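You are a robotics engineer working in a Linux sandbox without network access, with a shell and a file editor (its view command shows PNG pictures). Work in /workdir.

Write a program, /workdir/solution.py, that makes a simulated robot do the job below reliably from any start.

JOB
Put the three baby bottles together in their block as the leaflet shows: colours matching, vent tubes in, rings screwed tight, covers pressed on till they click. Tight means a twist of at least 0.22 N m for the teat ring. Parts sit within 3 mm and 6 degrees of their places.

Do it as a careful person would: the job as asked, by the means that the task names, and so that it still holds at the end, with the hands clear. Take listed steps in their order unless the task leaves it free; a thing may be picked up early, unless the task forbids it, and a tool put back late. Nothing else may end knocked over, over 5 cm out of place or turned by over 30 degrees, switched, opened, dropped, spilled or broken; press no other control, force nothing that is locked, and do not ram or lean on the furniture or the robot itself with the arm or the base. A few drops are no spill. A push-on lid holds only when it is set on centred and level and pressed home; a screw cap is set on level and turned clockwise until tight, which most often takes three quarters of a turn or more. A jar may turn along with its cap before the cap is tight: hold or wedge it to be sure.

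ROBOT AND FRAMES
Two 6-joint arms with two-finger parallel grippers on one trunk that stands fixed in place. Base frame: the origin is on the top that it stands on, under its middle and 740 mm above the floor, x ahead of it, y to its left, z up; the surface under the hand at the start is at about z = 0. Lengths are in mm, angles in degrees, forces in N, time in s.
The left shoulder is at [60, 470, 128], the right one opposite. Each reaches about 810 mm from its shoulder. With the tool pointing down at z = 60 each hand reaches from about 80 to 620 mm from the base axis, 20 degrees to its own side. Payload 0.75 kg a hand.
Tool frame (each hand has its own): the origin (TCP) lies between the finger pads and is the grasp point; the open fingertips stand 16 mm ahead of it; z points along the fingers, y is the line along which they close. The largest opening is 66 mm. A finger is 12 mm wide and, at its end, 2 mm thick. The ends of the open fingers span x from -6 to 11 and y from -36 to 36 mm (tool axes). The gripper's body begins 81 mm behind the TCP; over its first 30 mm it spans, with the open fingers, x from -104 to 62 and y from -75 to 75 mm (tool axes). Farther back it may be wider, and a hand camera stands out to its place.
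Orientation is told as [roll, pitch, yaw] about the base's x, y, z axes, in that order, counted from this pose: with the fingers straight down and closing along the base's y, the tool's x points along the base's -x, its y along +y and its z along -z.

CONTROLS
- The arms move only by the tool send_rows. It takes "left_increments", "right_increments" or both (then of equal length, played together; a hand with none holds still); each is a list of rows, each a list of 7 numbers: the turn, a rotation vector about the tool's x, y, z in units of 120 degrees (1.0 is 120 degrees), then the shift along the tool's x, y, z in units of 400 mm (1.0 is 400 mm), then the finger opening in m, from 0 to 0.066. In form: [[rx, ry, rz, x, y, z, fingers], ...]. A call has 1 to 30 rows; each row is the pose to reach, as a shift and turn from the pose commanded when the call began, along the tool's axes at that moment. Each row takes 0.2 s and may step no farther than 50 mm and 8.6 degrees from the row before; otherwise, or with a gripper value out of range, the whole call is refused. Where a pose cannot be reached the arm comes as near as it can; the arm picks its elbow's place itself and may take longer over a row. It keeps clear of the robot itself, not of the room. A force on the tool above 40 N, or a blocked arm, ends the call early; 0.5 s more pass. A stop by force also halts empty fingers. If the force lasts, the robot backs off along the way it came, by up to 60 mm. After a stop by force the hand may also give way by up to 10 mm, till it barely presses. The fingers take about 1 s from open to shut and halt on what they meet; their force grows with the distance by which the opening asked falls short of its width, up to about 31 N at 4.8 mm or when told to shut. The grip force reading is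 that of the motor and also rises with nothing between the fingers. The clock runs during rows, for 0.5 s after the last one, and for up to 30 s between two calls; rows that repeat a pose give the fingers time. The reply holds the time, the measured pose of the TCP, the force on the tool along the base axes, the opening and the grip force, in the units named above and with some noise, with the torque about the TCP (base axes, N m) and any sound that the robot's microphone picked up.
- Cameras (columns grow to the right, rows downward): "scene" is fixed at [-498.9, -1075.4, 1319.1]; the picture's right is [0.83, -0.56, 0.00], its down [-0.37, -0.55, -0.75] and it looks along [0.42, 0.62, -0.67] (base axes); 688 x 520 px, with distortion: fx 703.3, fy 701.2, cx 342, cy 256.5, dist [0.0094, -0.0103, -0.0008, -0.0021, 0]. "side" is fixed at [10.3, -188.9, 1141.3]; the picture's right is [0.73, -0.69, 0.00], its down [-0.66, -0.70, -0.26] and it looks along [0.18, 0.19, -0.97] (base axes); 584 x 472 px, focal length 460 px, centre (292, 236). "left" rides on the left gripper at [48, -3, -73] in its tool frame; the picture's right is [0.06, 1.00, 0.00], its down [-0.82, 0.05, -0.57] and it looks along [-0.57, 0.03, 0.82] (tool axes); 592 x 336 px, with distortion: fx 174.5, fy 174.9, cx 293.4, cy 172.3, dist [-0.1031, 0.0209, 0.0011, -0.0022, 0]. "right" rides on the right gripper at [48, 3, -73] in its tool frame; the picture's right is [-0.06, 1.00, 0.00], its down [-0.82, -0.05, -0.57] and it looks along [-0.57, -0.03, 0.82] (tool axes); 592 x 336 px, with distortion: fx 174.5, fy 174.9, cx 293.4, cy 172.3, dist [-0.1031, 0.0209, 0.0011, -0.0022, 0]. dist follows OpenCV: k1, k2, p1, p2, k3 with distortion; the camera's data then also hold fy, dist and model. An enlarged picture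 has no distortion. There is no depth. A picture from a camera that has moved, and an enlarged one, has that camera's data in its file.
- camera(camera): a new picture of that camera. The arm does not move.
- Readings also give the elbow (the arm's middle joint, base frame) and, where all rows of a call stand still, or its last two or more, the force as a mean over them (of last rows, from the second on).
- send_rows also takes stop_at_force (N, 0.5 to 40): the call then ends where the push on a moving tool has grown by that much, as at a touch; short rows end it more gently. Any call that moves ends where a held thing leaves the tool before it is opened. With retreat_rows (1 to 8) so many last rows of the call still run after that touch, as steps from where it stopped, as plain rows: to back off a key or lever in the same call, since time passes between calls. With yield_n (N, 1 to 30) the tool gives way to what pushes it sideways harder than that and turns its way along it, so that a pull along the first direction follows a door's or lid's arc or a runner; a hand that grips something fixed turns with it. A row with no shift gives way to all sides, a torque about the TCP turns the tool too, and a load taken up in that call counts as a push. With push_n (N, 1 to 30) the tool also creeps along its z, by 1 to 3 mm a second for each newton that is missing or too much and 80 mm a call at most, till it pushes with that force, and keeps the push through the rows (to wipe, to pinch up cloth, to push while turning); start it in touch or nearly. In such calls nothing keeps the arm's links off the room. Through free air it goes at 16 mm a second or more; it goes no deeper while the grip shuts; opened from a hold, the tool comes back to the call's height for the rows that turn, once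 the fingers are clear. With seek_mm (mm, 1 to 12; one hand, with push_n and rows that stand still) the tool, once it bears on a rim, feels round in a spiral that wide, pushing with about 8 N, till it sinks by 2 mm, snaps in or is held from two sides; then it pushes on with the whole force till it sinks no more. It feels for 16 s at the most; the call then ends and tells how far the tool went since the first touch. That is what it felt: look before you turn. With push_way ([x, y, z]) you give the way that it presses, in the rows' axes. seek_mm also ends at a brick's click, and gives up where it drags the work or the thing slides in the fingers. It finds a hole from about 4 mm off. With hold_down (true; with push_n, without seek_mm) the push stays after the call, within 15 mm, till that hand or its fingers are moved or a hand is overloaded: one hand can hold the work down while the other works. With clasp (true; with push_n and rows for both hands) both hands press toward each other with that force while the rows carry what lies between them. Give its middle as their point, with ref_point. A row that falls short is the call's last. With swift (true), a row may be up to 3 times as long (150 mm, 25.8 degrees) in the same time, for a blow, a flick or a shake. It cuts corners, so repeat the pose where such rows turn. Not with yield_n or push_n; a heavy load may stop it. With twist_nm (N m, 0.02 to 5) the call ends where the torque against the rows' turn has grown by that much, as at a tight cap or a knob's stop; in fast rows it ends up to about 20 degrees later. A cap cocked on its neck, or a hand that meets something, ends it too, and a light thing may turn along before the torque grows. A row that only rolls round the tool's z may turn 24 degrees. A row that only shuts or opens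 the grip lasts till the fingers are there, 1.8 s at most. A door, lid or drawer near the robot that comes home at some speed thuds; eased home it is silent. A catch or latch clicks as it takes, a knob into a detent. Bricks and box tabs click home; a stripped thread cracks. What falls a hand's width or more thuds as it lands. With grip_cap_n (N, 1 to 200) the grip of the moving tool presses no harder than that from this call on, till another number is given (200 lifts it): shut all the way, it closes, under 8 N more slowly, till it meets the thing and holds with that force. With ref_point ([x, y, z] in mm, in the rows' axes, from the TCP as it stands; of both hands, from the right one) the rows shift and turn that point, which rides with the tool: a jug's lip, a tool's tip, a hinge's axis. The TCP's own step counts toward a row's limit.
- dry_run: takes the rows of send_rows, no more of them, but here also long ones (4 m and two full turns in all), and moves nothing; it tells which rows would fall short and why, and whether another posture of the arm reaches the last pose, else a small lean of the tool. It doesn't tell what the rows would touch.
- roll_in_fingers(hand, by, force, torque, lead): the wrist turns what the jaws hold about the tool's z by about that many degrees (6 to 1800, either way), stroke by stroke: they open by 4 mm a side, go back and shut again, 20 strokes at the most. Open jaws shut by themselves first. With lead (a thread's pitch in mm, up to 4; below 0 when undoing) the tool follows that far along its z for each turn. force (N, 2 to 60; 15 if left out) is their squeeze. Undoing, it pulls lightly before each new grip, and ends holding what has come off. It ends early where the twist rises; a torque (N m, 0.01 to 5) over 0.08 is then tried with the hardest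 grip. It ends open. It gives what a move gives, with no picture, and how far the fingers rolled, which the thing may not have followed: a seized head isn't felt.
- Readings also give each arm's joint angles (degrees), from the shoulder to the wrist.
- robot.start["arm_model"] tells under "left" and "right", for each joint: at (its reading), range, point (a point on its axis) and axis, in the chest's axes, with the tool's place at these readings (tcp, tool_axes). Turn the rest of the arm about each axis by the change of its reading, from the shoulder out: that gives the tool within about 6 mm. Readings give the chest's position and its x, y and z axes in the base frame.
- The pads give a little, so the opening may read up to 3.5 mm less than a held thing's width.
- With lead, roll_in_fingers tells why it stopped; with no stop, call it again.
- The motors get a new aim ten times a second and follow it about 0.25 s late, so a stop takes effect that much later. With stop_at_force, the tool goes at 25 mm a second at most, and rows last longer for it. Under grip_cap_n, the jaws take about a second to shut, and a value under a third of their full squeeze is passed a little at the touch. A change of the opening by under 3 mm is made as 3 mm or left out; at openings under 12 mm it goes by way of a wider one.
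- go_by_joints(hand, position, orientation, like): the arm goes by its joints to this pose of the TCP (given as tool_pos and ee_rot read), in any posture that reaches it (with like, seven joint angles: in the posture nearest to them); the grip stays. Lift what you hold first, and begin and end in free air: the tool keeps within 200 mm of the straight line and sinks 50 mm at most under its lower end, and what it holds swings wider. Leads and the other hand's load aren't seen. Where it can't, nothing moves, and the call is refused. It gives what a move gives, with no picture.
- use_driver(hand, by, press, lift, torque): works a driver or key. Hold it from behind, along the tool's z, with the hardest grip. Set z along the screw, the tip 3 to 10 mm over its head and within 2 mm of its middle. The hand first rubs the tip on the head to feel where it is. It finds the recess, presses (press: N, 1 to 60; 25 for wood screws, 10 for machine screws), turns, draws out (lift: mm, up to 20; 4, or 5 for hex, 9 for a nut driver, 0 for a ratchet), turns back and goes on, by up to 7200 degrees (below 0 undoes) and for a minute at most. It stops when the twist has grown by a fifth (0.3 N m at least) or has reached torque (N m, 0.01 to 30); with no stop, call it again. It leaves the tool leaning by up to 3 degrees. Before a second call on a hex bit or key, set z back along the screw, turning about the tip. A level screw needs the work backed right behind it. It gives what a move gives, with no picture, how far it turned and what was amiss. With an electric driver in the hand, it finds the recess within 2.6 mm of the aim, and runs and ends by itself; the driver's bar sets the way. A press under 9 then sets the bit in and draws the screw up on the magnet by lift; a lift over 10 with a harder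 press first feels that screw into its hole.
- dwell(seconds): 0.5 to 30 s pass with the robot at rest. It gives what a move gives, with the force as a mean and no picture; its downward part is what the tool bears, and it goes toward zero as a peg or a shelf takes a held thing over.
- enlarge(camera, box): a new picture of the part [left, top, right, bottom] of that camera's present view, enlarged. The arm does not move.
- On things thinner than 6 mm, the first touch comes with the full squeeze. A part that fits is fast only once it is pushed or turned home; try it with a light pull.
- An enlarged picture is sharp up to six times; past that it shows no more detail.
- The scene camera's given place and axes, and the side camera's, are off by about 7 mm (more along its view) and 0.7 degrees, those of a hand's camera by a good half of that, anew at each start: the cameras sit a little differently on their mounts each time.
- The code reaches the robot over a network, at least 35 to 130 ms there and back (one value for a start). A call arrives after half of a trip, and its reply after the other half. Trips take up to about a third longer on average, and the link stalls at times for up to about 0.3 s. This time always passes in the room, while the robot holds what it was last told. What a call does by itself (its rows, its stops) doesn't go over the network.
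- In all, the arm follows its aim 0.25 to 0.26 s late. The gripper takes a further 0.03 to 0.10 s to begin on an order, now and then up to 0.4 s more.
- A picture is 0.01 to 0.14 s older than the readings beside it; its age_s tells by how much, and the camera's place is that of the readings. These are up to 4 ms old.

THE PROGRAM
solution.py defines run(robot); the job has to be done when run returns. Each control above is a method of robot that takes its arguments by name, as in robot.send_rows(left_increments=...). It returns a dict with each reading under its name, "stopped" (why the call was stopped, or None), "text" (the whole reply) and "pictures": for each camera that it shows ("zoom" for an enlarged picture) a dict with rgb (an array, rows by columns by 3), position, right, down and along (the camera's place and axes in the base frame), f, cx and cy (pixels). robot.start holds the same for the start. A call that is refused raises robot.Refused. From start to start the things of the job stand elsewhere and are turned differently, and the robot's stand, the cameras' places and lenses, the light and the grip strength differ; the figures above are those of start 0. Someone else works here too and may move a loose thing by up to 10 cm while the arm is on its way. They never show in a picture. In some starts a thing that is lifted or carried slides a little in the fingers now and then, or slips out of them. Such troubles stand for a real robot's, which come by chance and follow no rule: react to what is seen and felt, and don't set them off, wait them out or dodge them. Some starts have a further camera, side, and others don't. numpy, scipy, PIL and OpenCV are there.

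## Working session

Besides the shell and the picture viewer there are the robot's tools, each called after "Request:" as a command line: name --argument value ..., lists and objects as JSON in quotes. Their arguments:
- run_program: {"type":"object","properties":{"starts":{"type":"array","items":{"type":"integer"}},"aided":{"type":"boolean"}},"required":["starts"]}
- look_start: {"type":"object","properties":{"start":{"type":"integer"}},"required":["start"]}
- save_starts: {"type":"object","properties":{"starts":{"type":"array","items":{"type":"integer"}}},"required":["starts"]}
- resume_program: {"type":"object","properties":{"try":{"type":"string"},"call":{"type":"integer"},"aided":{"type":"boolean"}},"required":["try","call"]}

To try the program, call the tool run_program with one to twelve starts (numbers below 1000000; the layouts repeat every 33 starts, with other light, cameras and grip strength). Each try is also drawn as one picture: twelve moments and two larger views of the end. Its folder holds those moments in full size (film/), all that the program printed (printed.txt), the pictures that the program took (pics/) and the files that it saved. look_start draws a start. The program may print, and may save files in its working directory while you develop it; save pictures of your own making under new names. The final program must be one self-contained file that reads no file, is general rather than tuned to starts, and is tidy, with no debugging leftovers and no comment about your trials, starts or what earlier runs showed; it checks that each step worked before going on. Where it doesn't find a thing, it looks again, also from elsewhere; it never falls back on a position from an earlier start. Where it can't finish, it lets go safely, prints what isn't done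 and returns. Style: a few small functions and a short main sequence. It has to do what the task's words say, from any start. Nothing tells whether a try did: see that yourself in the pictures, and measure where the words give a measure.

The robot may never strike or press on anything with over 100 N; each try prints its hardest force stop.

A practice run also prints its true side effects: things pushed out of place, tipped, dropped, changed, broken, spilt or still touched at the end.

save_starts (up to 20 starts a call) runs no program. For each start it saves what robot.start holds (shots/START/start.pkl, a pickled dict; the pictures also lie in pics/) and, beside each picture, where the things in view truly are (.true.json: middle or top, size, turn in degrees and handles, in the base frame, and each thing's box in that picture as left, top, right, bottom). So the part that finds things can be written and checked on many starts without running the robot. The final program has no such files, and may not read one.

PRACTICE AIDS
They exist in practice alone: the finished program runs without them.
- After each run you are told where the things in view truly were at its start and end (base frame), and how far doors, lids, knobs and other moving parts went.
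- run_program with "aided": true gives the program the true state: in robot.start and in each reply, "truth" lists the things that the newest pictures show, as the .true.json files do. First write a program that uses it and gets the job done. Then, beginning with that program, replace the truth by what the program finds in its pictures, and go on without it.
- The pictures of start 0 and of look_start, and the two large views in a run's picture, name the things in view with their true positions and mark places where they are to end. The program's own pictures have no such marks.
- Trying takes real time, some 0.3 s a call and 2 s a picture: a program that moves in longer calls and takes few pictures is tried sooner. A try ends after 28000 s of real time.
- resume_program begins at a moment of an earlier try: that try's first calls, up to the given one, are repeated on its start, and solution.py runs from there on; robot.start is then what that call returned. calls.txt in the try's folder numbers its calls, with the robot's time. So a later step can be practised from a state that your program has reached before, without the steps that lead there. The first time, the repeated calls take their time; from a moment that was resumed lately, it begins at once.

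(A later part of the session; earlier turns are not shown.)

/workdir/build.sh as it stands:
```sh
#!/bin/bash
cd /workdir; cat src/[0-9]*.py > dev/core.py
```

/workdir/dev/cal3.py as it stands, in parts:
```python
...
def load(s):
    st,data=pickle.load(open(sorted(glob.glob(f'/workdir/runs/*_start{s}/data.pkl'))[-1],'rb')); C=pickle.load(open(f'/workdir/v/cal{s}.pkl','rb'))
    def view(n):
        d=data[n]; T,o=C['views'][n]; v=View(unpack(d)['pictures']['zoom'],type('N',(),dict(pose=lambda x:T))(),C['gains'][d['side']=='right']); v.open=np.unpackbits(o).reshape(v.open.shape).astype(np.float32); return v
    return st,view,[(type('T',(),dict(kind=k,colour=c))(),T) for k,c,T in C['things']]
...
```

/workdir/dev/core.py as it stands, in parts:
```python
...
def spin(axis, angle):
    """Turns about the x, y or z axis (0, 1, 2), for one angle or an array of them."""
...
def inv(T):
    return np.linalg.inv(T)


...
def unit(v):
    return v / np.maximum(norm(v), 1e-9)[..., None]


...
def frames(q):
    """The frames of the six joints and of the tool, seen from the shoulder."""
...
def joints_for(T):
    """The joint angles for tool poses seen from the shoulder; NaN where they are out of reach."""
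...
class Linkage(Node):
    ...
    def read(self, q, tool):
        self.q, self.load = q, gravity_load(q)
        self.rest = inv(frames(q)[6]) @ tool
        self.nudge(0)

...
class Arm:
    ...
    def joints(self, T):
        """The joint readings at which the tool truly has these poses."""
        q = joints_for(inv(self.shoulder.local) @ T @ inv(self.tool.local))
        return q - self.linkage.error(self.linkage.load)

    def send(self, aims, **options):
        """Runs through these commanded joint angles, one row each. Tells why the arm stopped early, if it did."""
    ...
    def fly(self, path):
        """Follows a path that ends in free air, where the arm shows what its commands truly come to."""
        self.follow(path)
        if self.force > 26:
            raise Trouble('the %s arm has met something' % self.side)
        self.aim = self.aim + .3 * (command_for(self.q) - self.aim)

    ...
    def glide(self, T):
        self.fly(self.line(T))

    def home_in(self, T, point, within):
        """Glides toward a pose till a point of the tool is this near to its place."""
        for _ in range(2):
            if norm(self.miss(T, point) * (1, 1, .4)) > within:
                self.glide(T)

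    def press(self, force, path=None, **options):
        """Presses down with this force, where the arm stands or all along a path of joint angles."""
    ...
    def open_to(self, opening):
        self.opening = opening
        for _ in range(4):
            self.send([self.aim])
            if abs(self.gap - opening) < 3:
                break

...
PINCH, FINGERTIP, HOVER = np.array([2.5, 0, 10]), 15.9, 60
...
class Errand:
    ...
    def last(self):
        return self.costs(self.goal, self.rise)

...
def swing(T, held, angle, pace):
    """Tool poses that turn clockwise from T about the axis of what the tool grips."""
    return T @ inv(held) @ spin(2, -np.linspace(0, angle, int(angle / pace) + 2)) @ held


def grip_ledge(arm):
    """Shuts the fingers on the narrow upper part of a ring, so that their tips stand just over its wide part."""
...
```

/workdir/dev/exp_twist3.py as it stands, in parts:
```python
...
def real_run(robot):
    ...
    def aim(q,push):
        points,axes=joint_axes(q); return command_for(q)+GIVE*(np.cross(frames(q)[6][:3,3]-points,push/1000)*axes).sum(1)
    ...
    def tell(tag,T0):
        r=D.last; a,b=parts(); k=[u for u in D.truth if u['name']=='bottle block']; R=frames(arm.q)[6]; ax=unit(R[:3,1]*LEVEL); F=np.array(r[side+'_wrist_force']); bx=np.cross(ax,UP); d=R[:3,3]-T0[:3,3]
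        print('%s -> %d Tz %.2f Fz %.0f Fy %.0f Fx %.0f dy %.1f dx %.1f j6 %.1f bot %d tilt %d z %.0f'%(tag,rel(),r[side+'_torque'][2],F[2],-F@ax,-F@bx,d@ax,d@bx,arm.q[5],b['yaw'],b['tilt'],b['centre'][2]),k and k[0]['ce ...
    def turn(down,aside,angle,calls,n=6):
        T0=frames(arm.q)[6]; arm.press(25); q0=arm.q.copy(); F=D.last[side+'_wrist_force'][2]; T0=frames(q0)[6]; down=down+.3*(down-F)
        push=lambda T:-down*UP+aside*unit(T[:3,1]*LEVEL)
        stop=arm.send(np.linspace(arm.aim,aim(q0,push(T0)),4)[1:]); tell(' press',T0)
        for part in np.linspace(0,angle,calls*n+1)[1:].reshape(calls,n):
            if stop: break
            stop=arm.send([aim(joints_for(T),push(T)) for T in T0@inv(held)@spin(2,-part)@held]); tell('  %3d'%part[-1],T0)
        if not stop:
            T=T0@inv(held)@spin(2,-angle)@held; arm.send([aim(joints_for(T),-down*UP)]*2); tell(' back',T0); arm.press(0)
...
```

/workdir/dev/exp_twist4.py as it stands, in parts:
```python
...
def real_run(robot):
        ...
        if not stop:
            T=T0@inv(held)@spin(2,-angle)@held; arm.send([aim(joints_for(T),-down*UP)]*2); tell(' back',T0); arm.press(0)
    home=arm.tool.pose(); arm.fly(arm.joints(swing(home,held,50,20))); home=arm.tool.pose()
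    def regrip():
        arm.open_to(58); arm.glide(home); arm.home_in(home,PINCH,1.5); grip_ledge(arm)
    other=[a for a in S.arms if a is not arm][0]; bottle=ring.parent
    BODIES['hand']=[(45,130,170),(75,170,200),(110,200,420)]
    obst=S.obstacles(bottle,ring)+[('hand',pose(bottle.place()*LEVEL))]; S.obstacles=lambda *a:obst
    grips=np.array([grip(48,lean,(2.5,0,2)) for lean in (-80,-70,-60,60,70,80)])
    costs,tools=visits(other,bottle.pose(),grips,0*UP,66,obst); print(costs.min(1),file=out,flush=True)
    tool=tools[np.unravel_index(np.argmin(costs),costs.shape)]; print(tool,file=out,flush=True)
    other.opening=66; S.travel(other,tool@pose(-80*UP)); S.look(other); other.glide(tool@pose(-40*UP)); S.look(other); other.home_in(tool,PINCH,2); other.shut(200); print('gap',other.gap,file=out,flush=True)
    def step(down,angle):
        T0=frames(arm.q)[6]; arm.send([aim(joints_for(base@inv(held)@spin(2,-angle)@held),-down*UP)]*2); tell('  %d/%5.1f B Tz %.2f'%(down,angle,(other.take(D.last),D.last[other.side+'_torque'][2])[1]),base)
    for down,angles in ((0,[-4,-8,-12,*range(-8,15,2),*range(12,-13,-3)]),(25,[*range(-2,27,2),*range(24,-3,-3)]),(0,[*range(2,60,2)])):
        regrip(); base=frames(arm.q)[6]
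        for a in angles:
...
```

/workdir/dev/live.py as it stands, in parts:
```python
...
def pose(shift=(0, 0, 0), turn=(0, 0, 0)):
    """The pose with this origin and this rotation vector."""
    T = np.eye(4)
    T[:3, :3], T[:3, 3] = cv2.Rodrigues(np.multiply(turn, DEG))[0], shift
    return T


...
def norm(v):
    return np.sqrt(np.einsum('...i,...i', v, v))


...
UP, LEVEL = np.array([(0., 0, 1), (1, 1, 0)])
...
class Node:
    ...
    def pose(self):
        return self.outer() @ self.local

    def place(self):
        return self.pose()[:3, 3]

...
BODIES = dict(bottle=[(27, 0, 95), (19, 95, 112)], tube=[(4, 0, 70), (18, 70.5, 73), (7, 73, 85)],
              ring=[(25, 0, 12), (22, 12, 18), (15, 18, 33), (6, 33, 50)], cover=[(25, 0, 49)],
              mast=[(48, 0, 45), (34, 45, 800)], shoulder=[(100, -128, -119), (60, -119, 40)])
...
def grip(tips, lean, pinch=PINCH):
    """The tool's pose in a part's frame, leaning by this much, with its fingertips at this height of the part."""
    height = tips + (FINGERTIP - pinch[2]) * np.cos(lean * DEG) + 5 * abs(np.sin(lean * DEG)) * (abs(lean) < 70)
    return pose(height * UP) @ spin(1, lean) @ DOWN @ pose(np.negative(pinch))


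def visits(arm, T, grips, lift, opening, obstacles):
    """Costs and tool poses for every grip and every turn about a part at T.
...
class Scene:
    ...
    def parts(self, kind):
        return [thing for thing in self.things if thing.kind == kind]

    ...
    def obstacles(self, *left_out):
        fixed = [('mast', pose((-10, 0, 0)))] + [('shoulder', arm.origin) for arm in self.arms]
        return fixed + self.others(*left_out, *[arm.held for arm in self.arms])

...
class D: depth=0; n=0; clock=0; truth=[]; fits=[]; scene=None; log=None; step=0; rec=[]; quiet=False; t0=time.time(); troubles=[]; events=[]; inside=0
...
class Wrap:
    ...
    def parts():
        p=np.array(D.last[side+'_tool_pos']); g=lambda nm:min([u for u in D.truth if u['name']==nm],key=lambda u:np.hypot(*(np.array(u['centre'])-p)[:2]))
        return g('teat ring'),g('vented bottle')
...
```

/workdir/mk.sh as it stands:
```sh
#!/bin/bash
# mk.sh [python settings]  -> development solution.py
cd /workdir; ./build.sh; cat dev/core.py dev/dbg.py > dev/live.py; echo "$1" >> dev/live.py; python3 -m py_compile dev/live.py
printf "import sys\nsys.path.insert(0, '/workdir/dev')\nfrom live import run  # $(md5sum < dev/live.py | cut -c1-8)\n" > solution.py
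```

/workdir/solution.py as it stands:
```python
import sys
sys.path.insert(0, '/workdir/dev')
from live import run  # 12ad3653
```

```bash
cd /workdir; cat runs/040_start67/exp.txt; export OMP_NUM_THREADS=1; cd dev; cat > t70.py <<'E'
from live import *
import live
class U(pickle.Unpickler):
    def find_class(s,m,n): return getattr(live,n) if hasattr(live,n) and not m.startswith('numpy') else super().find_class(m,n)
for st in (67,54,68,46):
    S=U(open('twist%d.pkl'%st,'rb')).load(); arm=min(S.arms,key=lambda a:a.tool.place()[2])
    ring=min(S.parts('ring'),key=lambda t:norm(t.place()-arm.tool.place()))
    other=[a for a in S.arms if a is not arm][0]; bottle=ring.parent; print(st,bottle.place(),other.side)
    BODIES['hand']=[(45,130,170),(75,170,200),(110,200,420)]
    for hand in (0,1):
      obst=S.obstacles(bottle,ring)+[('hand',pose(bottle.place()*LEVEL))]*hand
      for tips in (35,48,60):
        grips=np.array([grip(tips,lean,(2.5,0,2)) for lean in (-90,-80,-70,-60,-50,50,60,70,80,90)])
        costs,tools=visits(other,bottle.pose(),grips,0*UP,66,obst); print(hand,tips,costs.min(1))
E
python3 t70.py
```

```text
[inf inf inf inf inf inf]
[[   0.1   -0.5   -0.8  295.2]
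 [  -0.1   -0.9    0.5 -130.1]
 [  -1.    -0.    -0.2   61.6]
 [   0.     0.     0.     1. ]]
67 [ 293.8 -129.3    8.4] left
0 35 [inf inf 8.3 5.6 3.5 5.5 inf inf inf inf]
0 48 [ inf 10.   7.3  5.4  3.4  5.2  7.8  inf  inf  inf]
0 60 [11.7  9.9  7.2  5.2  3.   5.   7.7  inf  inf  inf]
1 35 [inf inf inf inf inf inf inf inf inf inf]
1 48 [inf inf inf inf inf inf inf inf inf inf]
1 60 [15.4  inf  inf  inf  inf  inf  inf  inf  inf  inf]
54 [193.4  24.9   8.4] left
0 35 [inf inf 8.1 5.  3.3 5.1 inf inf inf inf]
0 48 [inf 8.7 6.8 4.9 3.2 4.8 7.1 inf inf inf]
0 60 [11.5  8.6  6.7  4.8  3.2  4.8  7.   inf  inf  inf]
1 35 [inf inf inf inf inf inf inf inf inf inf]
1 48 [inf inf inf inf inf inf inf inf inf inf]
1 60 [15.7  inf  inf  inf  inf  inf  inf  inf  inf  inf]
68 [189.5 -24.    7.7] left
0 35 [inf inf 6.9 4.3 3.  4.9 inf inf inf inf]
0 48 [inf 7.2 5.6 4.3 2.9 4.4 6.6 inf inf inf]
0 60 [11.7  7.2  5.6  4.3  2.9  4.4  6.6  inf  inf  inf]
1 35 [inf inf inf inf inf inf inf inf inf inf]
1 48 [inf inf inf inf inf inf inf inf inf inf]
1 60 [14. inf inf inf inf inf inf inf inf inf]
46 [259.1  68.9   8.3] right
0 35 [inf inf 6.9 4.3 3.  4.9 inf inf inf inf]
0 48 [inf 8.8 5.8 4.2 2.9 4.6 6.9 inf inf inf]
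0 60 [inf 8.7 5.7 4.2 2.9 4.6 6.9 inf inf inf]
1 35 [inf inf inf inf inf inf inf inf inf inf]
1 48 [inf inf inf inf inf inf inf inf inf inf]
1 60 [inf inf inf inf inf inf inf inf inf inf]
```

```bash
cd /workdir; sed -i 's/grip(48,lean,(2.5,0,2)) for lean in (-80,-70,-60,60,70,80)/grip(60,lean,(2.5,0,2)) for lean in (-90,-80)/' dev/exp_twist4.py; ./mk.sh "$(cat dev/exp_twist4.py)"
```

```text
(no output)
```

Request:
resume_program --try "031_start67" --call 253 --aided true

```text
start 67: the program ran to its end; ended at 657 s after 56 calls; force stops 0; side effects: feed orange is still touched; picture: runs/041_start67/film.png
truly, at the start (base frame, mm): bottle block middle [291.0, -129.0, 15.0], turned -176.0 degrees; vented bottle middle [500.0, 386.0, 56.0], turned -179.0 degrees; vent tube middle [397.0, 103.0, 43.0], turned -24.0 degrees; vented bottle middle [249.0, 312.0, 56.0], turned -62.0 degrees; vent tube middle [423.0, 338.0, 16.0], turned 126.0 degrees; vented bottle middle [168.0, 216.0, 56.0], turned -77.0 degrees; vent tube middle [297.0, 52.0, 43.0], turned 124.0 degrees; teat ring middle [325.0, -279.0, 27.0], turned 94.0 degrees; teat cover middle [419.0, -285.0, 25.0], turned 64.0 degrees; teat ring middle [237.0, -379.0, 27.0], turned -69.0 degrees; teat cover middle [542.0, -422.0, 25.0], turned 127.0 degrees; teat ring middle [196.0, 71.0, 27.0], turned -144.0 degrees; teat cover middle [341.0, -564.0, 25.0], turned 75.0 degrees; bottle leaflet middle [600.0, -57.0, 133.0], turned -93.0 degrees; tube stand middle [409.0, 263.0, 42.0], turned -89.0 degrees
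truly, at the end (base frame, mm): bottle block middle [286.0, -128.0, 15.0], turned -176.0 degrees; vented bottle middle [382.0, -122.0, 64.0], turned 26.0 degrees; vent tube middle [383.0, -122.0, 93.0], turned -32.0 degrees; vented bottle middle [284.0, -130.0, 65.0], turned -177.0 degrees; vent tube middle [193.0, -137.0, 93.0], turned -131.0 degrees; vented bottle middle [192.0, -135.0, 64.0], turned -86.0 degrees; vent tube middle [282.0, -130.0, 94.0], turned 30.0 degrees; teat ring middle [325.0, -279.0, 27.0], turned 94.0 degrees; teat cover middle [419.0, -285.0, 25.0], turned 64.0 degrees; teat ring middle [281.0, -131.0, 136.0], turned 50.0 degrees; teat cover middle [542.0, -422.0, 25.0], turned 127.0 degrees; teat ring middle [196.0, 71.0, 27.0], turned -144.0 degrees; teat cover middle [341.0, -564.0, 25.0], turned 75.0 degrees; bottle leaflet middle [600.0, -57.0, 133.0], turned -93.0 degrees; tube stand middle [409.0, 263.0, 42.0], turned -89.0 degrees
y: real_run(w)
         ~~~~~~~~^^^
  File "/workdir/dev/live.py", line 1901, in real_run
    regrip(); base=frames(arm.q)[6]
    ~~~~~~^^
  File "/workdir/dev/live.py", line 1890, in regrip
    arm.open_to(58); arm.glide(home); arm.home_in(home,PINCH,1.5); grip_ledge(arm)
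                                                                   ~~~~~~~~~~^^^^^
  File "/workdir/dev/live.py", line 1587, in grip_ledge
    raise Trouble('the fingers missed a ring')
live.Trouble: the fingers missed a ring

calls 56 clock 657 real 239 steps 0 troubles 0
```

```bash
cd /workdir; cat runs/041_start67/exp.txt | cut -c1-150; tail -50 runs/041_start67/log.txt | cut -c1-170 | head -40
```

```text
[15.4  inf]
[[  -0.     0.9   -0.4  294.6]
 [   0.    -0.4   -0.9 -127.5]
 [  -1.    -0.    -0.    70.9]
 [   0.     0.     0.     1. ]]
gap 50.9
  0/ -4.0 B Tz 0.08 -> 542 Tz -0.36 Fz 0 Fy 3 Fx 2 dy 0.2 dx -0.5 j6 -119.5 bot -177 tilt 0 z 64 [291.0, -129.0] 
  0/ -8.0 B Tz 0.03 -> 537 Tz -0.20 Fz 1 Fy 4 Fx 3 dy 0.0 dx -0.6 j6 -124.0 bot -177 tilt 0 z 64 [291.0, -129.0] 
  0/-12.0 B Tz -0.03 -> 533 Tz -0.16 Fz 2 Fy 4 Fx 3 dy -0.1 dx -0.6 j6 -127.9 bot -177 tilt 0 z 64 [291.0, -129.0] 
  0/ -8.0 B Tz -0.03 -> 536 Tz 0.21 Fz 0 Fy 0 Fx 2 dy 0.0 dx -0.6 j6 -124.9 bot -177 tilt 0 z 64 [291.0, -129.0] 
  0/ -6.0 B Tz -0.01 -> 538 Tz 0.22 Fz 0 Fy 2 Fx 2 dy 0.0 dx -0.5 j6 -123.2 bot -177 tilt 0 z 64 [291.0, -129.0] 
  0/ -4.0 B Tz -0.09 -> 540 Tz 0.31 Fz -0 Fy 1 Fx 1 dy 0.1 dx -0.5 j6 -121.2 bot -177 tilt 0 z 64 [291.0, -129.0] 
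  0/ -2.0 B Tz -0.09 -> 542 Tz 0.41 Fz 0 Fy -2 Fx 0 dy 0.2 dx -0.4 j6 -119.3 bot -177 tilt 0 z 64 [291.0, -129.0] 
  0/  0.0 B Tz -0.22 -> 543 Tz 0.49 Fz 0 Fy -1 Fx 0 dy 0.2 dx -0.4 j6 -117.9 bot -177 tilt 0 z 64 [291.0, -129.0] 
  0/  2.0 B Tz -0.30 -> 545 Tz 0.62 Fz -0 Fy -2 Fx 0 dy 0.3 dx -0.3 j6 -116.1 bot -177 tilt 0 z 64 [291.0, -129.0] 
  0/  4.0 B Tz -0.34 -> 546 Tz 0.65 Fz -0 Fy -5 Fx -1 dy 0.4 dx -0.2 j6 -114.0 bot -177 tilt 0 z 65 [291.0, -129.0] 
  0/  6.0 B Tz -0.05 -> 546 Tz 0.22 Fz 1 Fy -5 Fx -1 dy 0.4 dx -0.8 j6 -111.2 bot -177 tilt 0 z 65 [291.0, -129.0] 
  0/  8.0 B Tz -0.08 -> 546 Tz 0.24 Fz 0 Fy -5 Fx -1 dy 0.6 dx -1.5 j6 -109.5 bot -177 tilt 0 z 65 [291.0, -129.0] 
  0/ 10.0 B Tz -0.13 -> 546 Tz 0.27 Fz 1 Fy -5 Fx -1 dy 0.6 dx -2.2 j6 -107.5 bot -177 tilt 0 z 65 [291.0, -129.0] 
  0/ 12.0 B Tz -0.10 -> 546 Tz 0.31 Fz 1 Fy -2 Fx 1 dy 1.0 dx -2.9 j6 -105.6 bot -177 tilt 0 z 65 [291.0, -129.0] 
  0/ 14.0 B Tz -0.19 -> 546 Tz 0.40 Fz -0 Fy -2 Fx 1 dy 1.1 dx -3.8 j6 -103.4 bot -177 tilt 0 z 65 [291.0, -129.0] 
  0/ 12.0 B Tz 0.00 -> 546 Tz -0.16 Fz 0 Fy 0 Fx 0 dy 1.0 dx -4.1 j6 -104.3 bot -177 tilt 0 z 65 [291.0, -129.0] 
  0/  9.0 B Tz 0.11 -> 546 Tz -0.20 Fz 0 Fy -6 Fx -2 dy 1.0 dx -4.4 j6 -106.8 bot -177 tilt 0 z 65 [291.0, -129.0] 
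  0/  6.0 B Tz 0.12 -> 546 Tz -0.24 Fz 1 Fy -6 Fx -1 dy 1.4 dx -5.0 j6 -109.8 bot -177 tilt 1 z 65 [291.0, -129.0] 
  0/  3.0 B Tz 0.07 -> 546 Tz -0.32 Fz -0 Fy -3 Fx -0 dy 1.5 dx -5.8 j6 -112.6 bot -177 tilt 1 z 65 [291.0, -129.0] 
  0/  0.0 B Tz 0.06 -> 546 Tz -0.25 Fz 0 Fy -2 Fx 1 dy 1.9 dx -6.3 j6 -115.9 bot -177 tilt 1 z 66 [291.0, -129.0] 
  0/ -3.0 B Tz -0.05 -> 546 Tz 0.01 Fz -1 Fy -2 Fx -1 dy 6.2 dx -13.2 j6 -119.5 bot -177 tilt 3 z 65 [288.0, -129.0] stopped in row 2 (right hand): th
  0/ -6.0 B Tz -0.03 -> 546 Tz 0.00 Fz -1 Fy -2 Fx -1 dy 5.6 dx -12.9 j6 -121.0 bot -177 tilt 3 z 65 [288.0, -129.0] stopped in row 1 (right hand): th
  0/ -9.0 B Tz 0.14 -> 546 Tz -0.08 Fz 2 Fy 1 Fx 6 dy 5.4 dx -12.1 j6 -124.9 bot -177 tilt 3 z 65 [288.0, -129.0] 
  0/-12.0 B Tz 0.07 -> 546 Tz -0.09 Fz 2 Fy 1 Fx 6 dy 5.8 dx -11.8 j6 -127.9 bot -177 tilt 3 z 65 [288.0, -129.0] 
#22 600s . r2 p[ 294.5 -127.9  137.4] F[-2 -4  0] Tz0.65 gap41.4  
#23 601s . r2 p[ 295.1 -128.1  137.6] F[-2 -5  1] Tz0.22 gap41.0  
#24 602s . r2 p[ 295.7 -128.4  137.7] F[-2 -4  0] Tz0.24 gap40.7  
#25 603s . r2 p[ 296.3 -128.7  137.6] F[-2 -4  1] Tz0.27 gap40.3  
#26 604s . r2 p[ 296.9 -129.3  138. ] F[ 0 -2  1] Tz0.31 gap40.1  
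#27 606s . r2 p[ 297.6 -129.8  138. ] F[ 0 -2  0] Tz0.40 gap39.5  
#28 606s . r2 p[ 297.9 -129.8  138. ] F[0 0 0] Tz-0.16 gap39.3  
#29 608s . r2 p[ 298.3 -129.7  138.1] F[-4 -6  0] Tz-0.20 gap39.0  
#30 608s . r2 p[ 298.9 -130.   138.1] F[-3 -6  1] Tz-0.24 gap38.4  
#31 610s . r2 p[ 299.8 -130.1  138.5] F[-1 -3  0] Tz-0.32 gap37.8  
#32 611s . r2 p[ 300.4 -130.2  138.5] F[ 0 -2  0] Tz-0.25 gap37.4  
#33 613s . r2 p[ 307.  -134.8  139.1] F[-1 -2 -1] Tz0.01 gap0.0  stopped in row 2 (right hand): the held thing left the tool; the commanded pose is now the measured one
#34 614s . r2 p[ 307.  -133.8  139.2] F[-1 -2 -1] Tz0.00 gap0.0  stopped in row 1 (right hand): the held thing left the tool; the commanded pose is now the measured one
#35 616s . r2 p[ 306.6 -132.7  139. ] F[6 1 2] Tz-0.08 gap0.0  
#36 617s . r2 p[ 306.5 -132.5  139. ] F[6 2 2] Tz-0.09 gap0.0  
#37 618s . r3 p[ 306.5 -131.7  138.9] F[1 1 1] Tz0.05 gap0.0  
#38 619s . r1 p[ 306.8 -131.6  138.9] F[1 3 1] Tz0.01 gap57.6  
#39 622s . r12 p[ 291.8 -127.3  134.5] F[-2 -2 -1] Tz0.03 gap57.6  
#40 625s . r10 p[ 293.6 -125.1  136.2] F[ 0  1 -2] Tz-0.06 gap57.6  
#41 628s . r10 p[ 292.9 -126.   135.1] F[ 2  2 -1] Tz-0.05 gap57.6  
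#41 628s home [-1.7 -0.6 -2.7] -> [-0.6  0.7 -2.1]
#42 629s . r1 p[ 302.3 -128.7  139.3] F[5 1 0] Tz-0.04 gap0.0 {'grip_cap_n': 200} 
#43 631s . r1 p[ 302.  -129.4  139.5] F[-1 -4 -1] Tz-0.01 gap58.0  
#44 634s . r10 p[ 302.2 -129.6  134.4] F[-1 -2 -1] Tz-0.02 gap58.0  
#45 635s . r1 p[ 308.6 -132.9  134.8] F[ 2 -1 -2] Tz-0.01 gap0.0 {'grip_cap_n': 200} 
#46 637s . r1 p[ 304.4 -130.4  135.2] F[-1 -3 -3] Tz0.10 gap57.6  
#47 640s . r10 p[ 309.5 -132.7  132.4] F[0 0 0] Tz0.02 gap57.6  
#48 641s . r1 p[ 309.5 -132.7  132.4] F[1 1 0] Tz-0.10 gap0.0 {'grip_cap_n': 200} 
#49 643s . r1 p[ 309.5 -132.7  132.5] F[ 0  1 -1] Tz-0.05 gap58.1  
#50 646s . r10 p[ 309.5 -132.7  129.5] F[ 0 -1 -1] Tz-0.01 gap58.1  
#51 647s . r1 p[ 310.8 -133.1  129.4] F[1 0 0] Tz0.04 gap0.0 {'grip_cap_n': 200} 
#52 648s . r1 p[ 310.2 -131.9  129.5] F[ 1  1 -1] Tz-0.05 gap58.0  
#53 651s . r10 p[ 310.4 -132.2  125.7] F[0 0 0] Tz-0.02 gap58.0  
#54 653s . r1 p[ 312.5 -133.6  125.8] F[ 2  1 -1] Tz0.05 gap0.0 {'grip_cap_n': 200} 
#55 655s . r1 p[ 311.7 -133.2  126.1] F[ 0  1 -1] Tz-0.01 gap57.8  
#56 657s . r10 p[ 313.1 -132.2  121.8] F[3 4 0] Tz-0.05 gap57.8  
#56 657s Traceback (most recent call last):
  File "/workdir/dev/live.py", line 1859, in run
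    try: real_run(w)
         ~~~~~~~~^^^
```

View /workdir/runs/041_start67/film.png

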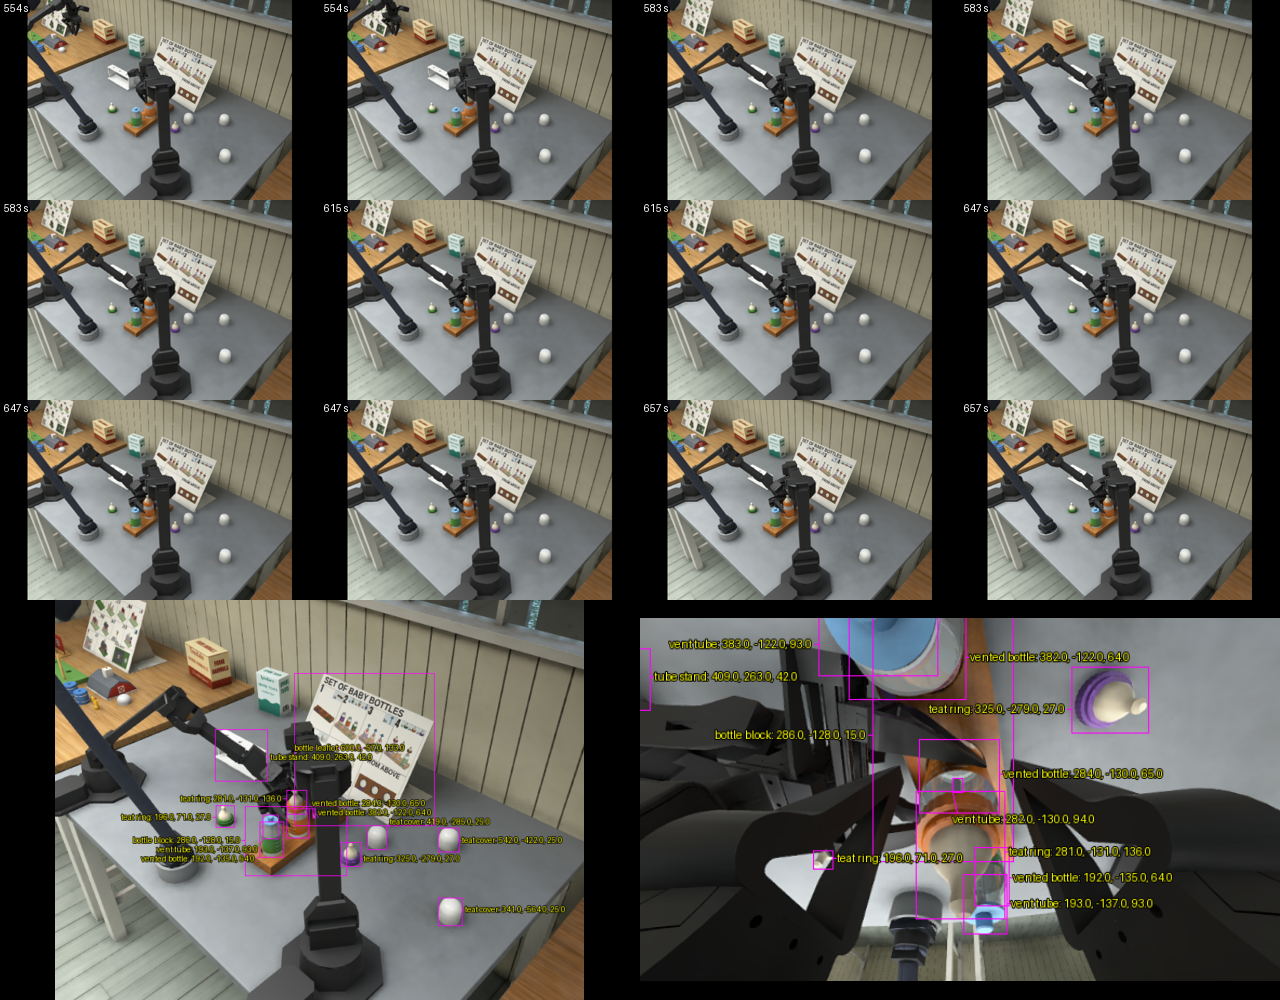

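```bash
cd /workdir; python3 - <<'E'
s=open('dev/exp_twist3.py').read()
head=s[:s.index("    def turn(down")]
body='''    def turn(down,aside,angle,pace,**k):
        arm.press(30); q0=arm.q.copy(); F=D.last[side+'_wrist_force'][2]; T0=frames(q0)[6]; down=down+.3*(down-F)
        push=lambda T:-down*UP+aside*unit(T[:3,1]*LEVEL)
        stop=arm.send(np.linspace(arm.aim,aim(q0,push(T0)),4)[1:]); tell(' press',T0)
        if not stop: stop=arm.send([aim(joints_for(T),push(T)) for T in swing(T0,held,angle,pace)[1:]],**k); tell('   %s'%k,T0)
        if not stop:
            T=T0@inv(held)@spin(2,-angle)@held; arm.send([aim(joints_for(T),-down*UP)]*2); arm.press(0)
        return stop
    home=arm.tool.pose(); arm.fly(arm.joints(swing(home,held,50,20))); home=arm.tool.pose()
    for d in (1,1,-1,-1):
        arm.send([arm.aim+np.array([0,0,0,0,0,d*i]) for i in range(1,6)]); tell('air',frames(arm.q)[6])
    def regrip():
        arm.open_to(58); arm.glide(home); arm.home_in(home,PINCH,1.5); grip_ledge(arm)
    for down,aside,pace,tw in PROCS:
        regrip(); print('== %d/%d pace %g from %d'%(down,aside,pace,rel()),file=out); turn(down,aside,44,pace,twist_nm=tw)
    arm.open_to(58)
PROCS=[(32,0,2,.35),(30,9,2,.35),(30,-9,2,.35),(32,0,2,.45),(30,9,2,.45),(30,-9,2,.45),(32,0,5,.45),(30,12,2,.55),(30,-12,2,.55)]
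'''
open('dev/exp_twist5.py','w').write(head+body)
E
./mk.sh "$(cat dev/exp_twist5.py)"
```

```text
(no output)
```

Request:
resume_program --try "032_start54" --call 248 --aided true

```text
start 54: the program ran to its end; ended at 720 s after 79 calls; force stops 1, the hardest at 40 N; side effects: none; picture: runs/042_start54/film.png
truly, at the start (base frame, mm): bottle block middle [288.0, 8.0, 15.0], turned 170.0 degrees; vented bottle middle [252.0, 495.0, 56.0], turned -87.0 degrees; vent tube middle [323.0, 556.0, 43.0], turned 114.0 degrees; vented bottle middle [225.0, 140.0, 56.0], turned -135.0 degrees; vent tube middle [365.0, 204.0, 43.0], turned 91.0 degrees; vented bottle middle [254.0, 287.0, 56.0], turned -96.0 degrees; vent tube middle [371.0, 314.0, 15.0], turned 93.0 degrees; teat ring middle [163.0, -134.0, 27.0], turned -104.0 degrees; teat cover middle [341.0, 129.0, 25.0], turned -35.0 degrees; teat ring middle [291.0, -295.0, 27.0], turned -98.0 degrees; teat cover middle [370.0, -250.0, 25.0], turned 127.0 degrees; teat ring middle [353.0, -118.0, 27.0], turned -96.0 degrees; teat cover middle [190.0, -329.0, 25.0], turned -165.0 degrees; bottle leaflet middle [610.0, 115.0, 133.0], turned -93.0 degrees; tube stand middle [421.0, 354.0, 42.0], turned -82.0 degrees
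truly, at the end (base frame, mm): bottle block middle [288.0, 8.0, 15.0], turned 170.0 degrees; vented bottle middle [383.0, -10.0, 64.0], turned -149.0 degrees; vent tube middle [194.0, 24.0, 92.0], turned 70.0 degrees; vented bottle middle [289.0, 7.0, 64.0], turned -140.0 degrees; vent tube middle [289.0, 6.0, 93.0], turned 68.0 degrees; vented bottle middle [194.0, 25.0, 64.0], turned -50.0 degrees; vent tube middle [384.0, -10.0, 93.0], turned 29.0 degrees; teat ring middle [163.0, -134.0, 27.0], turned -104.0 degrees; teat cover middle [341.0, 129.0, 25.0], turned -35.0 degrees; teat ring middle [291.0, -295.0, 27.0], turned -98.0 degrees; teat cover middle [370.0, -250.0, 25.0], turned 127.0 degrees; teat ring middle [194.0, 25.0, 135.0], turned 164.0 degrees; teat cover middle [190.0, -329.0, 25.0], turned -165.0 degrees; tube stand middle [421.0, 354.0, 42.0], turned -82.0 degrees; bottle leaflet middle [610.0, 115.0, 133.0], turned -93.0 degrees
calls 79 clock 720 real 283 steps 0 troubles 0
```

Request:
resume_program --try "031_start67" --call 253 --aided true

```text
start 67: the program ran to its end; ended at 740 s after 80 calls; force stops 0; side effects: none; picture: runs/043_start67/film.png
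truly, at the start (base frame, mm): bottle block middle [291.0, -129.0, 15.0], turned -176.0 degrees; vented bottle middle [500.0, 386.0, 56.0], turned -179.0 degrees; vent tube middle [397.0, 103.0, 43.0], turned -24.0 degrees; vented bottle middle [249.0, 312.0, 56.0], turned -62.0 degrees; vent tube middle [423.0, 338.0, 16.0], turned 126.0 degrees; vented bottle middle [168.0, 216.0, 56.0], turned -77.0 degrees; vent tube middle [297.0, 52.0, 43.0], turned 124.0 degrees; teat ring middle [325.0, -279.0, 27.0], turned 94.0 degrees; teat cover middle [419.0, -285.0, 25.0], turned 64.0 degrees; teat ring middle [237.0, -379.0, 27.0], turned -69.0 degrees; teat cover middle [542.0, -422.0, 25.0], turned 127.0 degrees; teat ring middle [196.0, 71.0, 27.0], turned -144.0 degrees; teat cover middle [341.0, -564.0, 25.0], turned 75.0 degrees; bottle leaflet middle [600.0, -57.0, 133.0], turned -93.0 degrees; tube stand middle [409.0, 263.0, 42.0], turned -89.0 degrees
truly, at the end (base frame, mm): bottle block middle [291.0, -129.0, 15.0], turned -176.0 degrees; vented bottle middle [386.0, -123.0, 64.0], turned 26.0 degrees; vent tube middle [387.0, -123.0, 93.0], turned -32.0 degrees; vented bottle middle [291.0, -128.0, 64.0], turned -68.0 degrees; vent tube middle [197.0, -136.0, 93.0], turned -131.0 degrees; vented bottle middle [197.0, -135.0, 64.0], turned -86.0 degrees; teat ring middle [325.0, -279.0, 27.0], turned 94.0 degrees; teat cover middle [419.0, -285.0, 25.0], turned 64.0 degrees; teat ring middle [291.0, -128.0, 135.0], turned 147.0 degrees; teat cover middle [542.0, -422.0, 25.0], turned 127.0 degrees; teat ring middle [196.0, 71.0, 27.0], turned -144.0 degrees; teat cover middle [341.0, -564.0, 25.0], turned 75.0 degrees; bottle leaflet middle [600.0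, -57.0, 133.0], turned -93.0 degrees; tube stand middle [409.0, 263.0, 42.0], turned -89.0 degrees
calls 80 clock 740 real 630 steps 0 troubles 0
```

```bash
cd /workdir; for r in runs/042* runs/043*; do echo $r; cat $r/exp.txt | cut -c1-190; done
```

```text
runs/042_start54
air -> 542 Tz 0.12 Fz -1 Fy 1 Fx 0 dy 0.0 dx 0.0 j6 -109.6 bot 140 tilt 0 z 64 [288.0, 8.0] 
air -> 542 Tz 0.07 Fz -2 Fy -4 Fx -2 dy 0.0 dx 0.0 j6 -104.9 bot 140 tilt 0 z 64 [288.0, 8.0] 
air -> 542 Tz -0.10 Fz -2 Fy -4 Fx -1 dy 0.0 dx 0.0 j6 -109.0 bot 140 tilt 0 z 64 [288.0, 8.0] 
air -> 542 Tz -0.10 Fz -1 Fy -2 Fx -2 dy 0.0 dx 0.0 j6 -114.1 bot 140 tilt 0 z 64 [288.0, 8.0] 
== 32/0 pace 2 from 542
 press -> 542 Tz 0.02 Fz 24 Fy -3 Fx -1 dy 0.3 dx 0.2 j6 -114.6 bot 140 tilt 0 z 64 [288.0, 8.0] 
   {'twist_nm': 0.35} -> 549 Tz 0.38 Fz 26 Fy -4 Fx 2 dy -1.0 dx 0.9 j6 -71.8 bot 104 tilt 0 z 64 [288.0, 8.0] 
== 30/9 pace 2 from 549
 press -> 548 Tz 0.01 Fz 21 Fy 9 Fx -1 dy 2.9 dx -0.5 j6 -114.3 bot 104 tilt 1 z 64 [288.0, 8.0] 
   {'twist_nm': 0.35} -> 549 Tz -0.11 Fz 4 Fy 6 Fx 1 dy 5.0 dx -1.5 j6 -106.7 bot 98 tilt 4 z 65 [288.0, 8.0] stopped in row 5 (right hand): the torque grew by the amount asked; th
== 30/-9 pace 2 from 549
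 press -> 549 Tz -0.06 Fz 31 Fy -5 Fx 2 dy -4.0 dx 1.0 j6 -114.4 bot 99 tilt 2 z 64 [288.0, 8.0] 
   {'twist_nm': 0.35} -> 550 Tz -0.07 Fz 4 Fy 5 Fx 2 dy -2.3 dx 0.2 j6 -99.1 bot 91 tilt 0 z 64 [288.0, 8.0] stopped in row 10 (right hand): the torque grew by the amount asked; t
== 32/0 pace 2 from 550
 press -> 550 Tz -0.02 Fz 34 Fy 12 Fx 5 dy -0.1 dx -0.0 j6 -114.6 bot 91 tilt 0 z 64 [288.0, 8.0] 
   {'twist_nm': 0.45} -> 552 Tz 0.40 Fz 32 Fy 6 Fx -1 dy -0.9 dx -0.1 j6 -71.8 bot 50 tilt 0 z 64 [288.0, 8.0] 
== 30/9 pace 2 from 551
 press -> 552 Tz 0.00 Fz 27 Fy 13 Fx 1 dy 3.5 dx -0.8 j6 -114.6 bot 48 tilt 1 z 64 [288.0, 8.0] 
   {'twist_nm': 0.45} -> 551 Tz -0.11 Fz 5 Fy 8 Fx 3 dy 3.3 dx -1.5 j6 -110.1 bot 44 tilt 1 z 64 [288.0, 8.0] stopped in row 4 (right hand): the torque grew by the amount asked; th
== 30/-9 pace 2 from 551
 press -> 552 Tz -0.09 Fz 32 Fy -3 Fx 5 dy -2.5 dx 0.0 j6 -114.6 bot 46 tilt 1 z 64 [288.0, 8.0] 
   {'twist_nm': 0.45} -> 552 Tz -0.15 Fz 6 Fy 9 Fx -1 dy -3.0 dx 1.7 j6 -83.1 bot 18 tilt 0 z 64 [288.0, 8.0] stopped in row 18 (right hand): the torque grew by the amount asked; t
== 32/0 pace 5 from 552
 press -> 552 Tz -0.10 Fz 28 Fy 5 Fx 2 dy 0.2 dx 0.0 j6 -114.6 bot 18 tilt 0 z 64 [288.0, 8.0] 
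   {'twist_nm': 0.45} -> 553 Tz 0.46 Fz 27 Fy -1 Fx 1 dy -1.0 dx 0.6 j6 -72.0 bot -23 tilt 0 z 64 [288.0, 8.0] 
== 30/12 pace 2 from 552
 press -> 552 Tz 0.05 Fz 26 Fy 6 Fx -4 dy 7.0 dx -0.2 j6 -114.7 bot -26 tilt 4 z 65 [288.0, 8.0] 
   {'twist_nm': 0.55} -> 553 Tz -0.11 Fz 4 Fy 7 Fx 2 dy 6.7 dx 0.5 j6 -100.7 bot -32 tilt 5 z 66 [288.0, 8.0] stopped in row 10 (right hand): the force on the tool passed its limit
== 30/-12 pace 2 from 553
 press -> 553 Tz -0.05 Fz 31 Fy -14 Fx 2 dy -2.9 dx 0.1 j6 -114.4 bot -31 tilt 0 z 64 [288.0, 8.0] 
   {'twist_nm': 0.55} -> 554 Tz 0.37 Fz 28 Fy -17 Fx 2 dy -8.6 dx -7.0 j6 -71.6 bot -50 tilt 2 z 65 [288.0, 8.0] 
runs/043_start67
air -> 542 Tz 0.12 Fz -0 Fy 2 Fx 1 dy 0.0 dx 0.0 j6 -111.7 bot -177 tilt 0 z 64 [291.0, -129.0] 
air -> 542 Tz 0.09 Fz -1 Fy -0 Fx 1 dy 0.0 dx 0.0 j6 -106.6 bot -177 tilt 0 z 64 [291.0, -129.0] 
air -> 542 Tz -0.11 Fz -2 Fy -1 Fx -0 dy 0.0 dx 0.0 j6 -110.8 bot -177 tilt 0 z 64 [291.0, -129.0] 
air -> 542 Tz -0.11 Fz -1 Fy -0 Fx -1 dy 0.0 dx 0.0 j6 -115.9 bot -177 tilt 0 z 64 [291.0, -129.0] 
== 32/0 pace 2 from 543
 press -> 542 Tz -0.02 Fz 30 Fy 4 Fx 2 dy 0.0 dx 0.0 j6 -116.5 bot -177 tilt 0 z 64 [291.0, -129.0] 
   {'twist_nm': 0.35} -> 545 Tz 0.46 Fz 30 Fy -3 Fx 1 dy 0.9 dx 0.0 j6 -73.7 bot 143 tilt 0 z 64 [291.0, -129.0] 
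== 30/9 pace 2 from 545
 press -> 545 Tz 0.02 Fz 23 Fy 5 Fx -2 dy 5.8 dx -1.6 j6 -116.3 bot 142 tilt 3 z 65 [291.0, -129.0] 
   {'twist_nm': 0.35} -> 550 Tz 0.41 Fz 24 Fy 5 Fx 4 dy 6.0 dx -1.8 j6 -73.4 bot 105 tilt 2 z 65 [291.0, -129.0] 
== 30/-9 pace 2 from 550
 press -> 551 Tz -0.06 Fz 28 Fy -7 Fx 2 dy -2.2 dx -0.2 j6 -116.3 bot 124 tilt 1 z 64 [291.0, -129.0] 
   {'twist_nm': 0.35} -> 551 Tz -0.12 Fz 1 Fy -2 Fx -0 dy -2.0 dx 0.2 j6 -112.6 bot 121 tilt 1 z 64 [291.0, -129.0] stopped in row 4 (right hand): the torque grew by the amount asked; th
== 32/0 pace 2 from 550
 press -> 550 Tz -0.06 Fz 31 Fy 1 Fx 1 dy -0.0 dx -0.1 j6 -116.8 bot 120 tilt 0 z 64 [291.0, -129.0] 
   {'twist_nm': 0.45} -> 552 Tz 0.42 Fz 26 Fy -7 Fx 3 dy 1.2 dx -0.9 j6 -74.0 bot 79 tilt 1 z 64 [291.0, -129.0] 
== 30/9 pace 2 from 552
 press -> 552 Tz -0.03 Fz 22 Fy 10 Fx -1 dy 1.6 dx -0.6 j6 -116.3 bot 79 tilt 0 z 64 [291.0, -129.0] 
   {'twist_nm': 0.45} -> 553 Tz 0.46 Fz 25 Fy 9 Fx 2 dy 3.7 dx -2.2 j6 -73.7 bot 39 tilt 1 z 64 [291.0, -129.0] 
== 30/-9 pace 2 from 553
 press -> 553 Tz -0.03 Fz 30 Fy -8 Fx 2 dy -3.0 dx 0.1 j6 -116.4 bot 38 tilt 1 z 64 [291.0, -129.0] 
   {'twist_nm': 0.45} -> 554 Tz -0.13 Fz -0 Fy -5 Fx -0 dy -2.7 dx -0.6 j6 -90.8 bot 14 tilt 1 z 64 [291.0, -129.0] stopped in row 16 (right hand): the torque grew by the amount asked; t
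== 32/0 pace 5 from 554
 press -> 553 Tz -0.03 Fz 29 Fy 1 Fx 0 dy -0.1 dx -0.1 j6 -117.0 bot 13 tilt 0 z 64 [291.0, -129.0] 
   {'twist_nm': 0.45} -> 554 Tz 0.40 Fz 33 Fy 3 Fx 0 dy 1.0 dx -0.6 j6 -74.5 bot -29 tilt 0 z 64 [291.0, -129.0] 
== 30/12 pace 2 from 553
 press -> 554 Tz 0.08 Fz 25 Fy 16 Fx -0 dy 3.0 dx -0.2 j6 -116.7 bot -27 tilt 0 z 64 [291.0, -129.0] 
   {'twist_nm': 0.55} -> 555 Tz 0.47 Fz 22 Fy 8 Fx 4 dy 5.9 dx -1.4 j6 -74.2 bot -66 tilt 2 z 65 [291.0, -129.0] 
== 30/-12 pace 2 from 554
 press -> 555 Tz -0.22 Fz 34 Fy -9 Fx 2 dy -2.6 dx -0.4 j6 -116.3 bot -64 tilt 0 z 64 [291.0, -129.0] 
   {'twist_nm': 0.55} -> 556 Tz 0.19 Fz 28 Fy -17 Fx 5 dy -7.7 dx -13.1 j6 -73.3 bot -74 tilt 4 z 65 [291.0, -129.0] 
```

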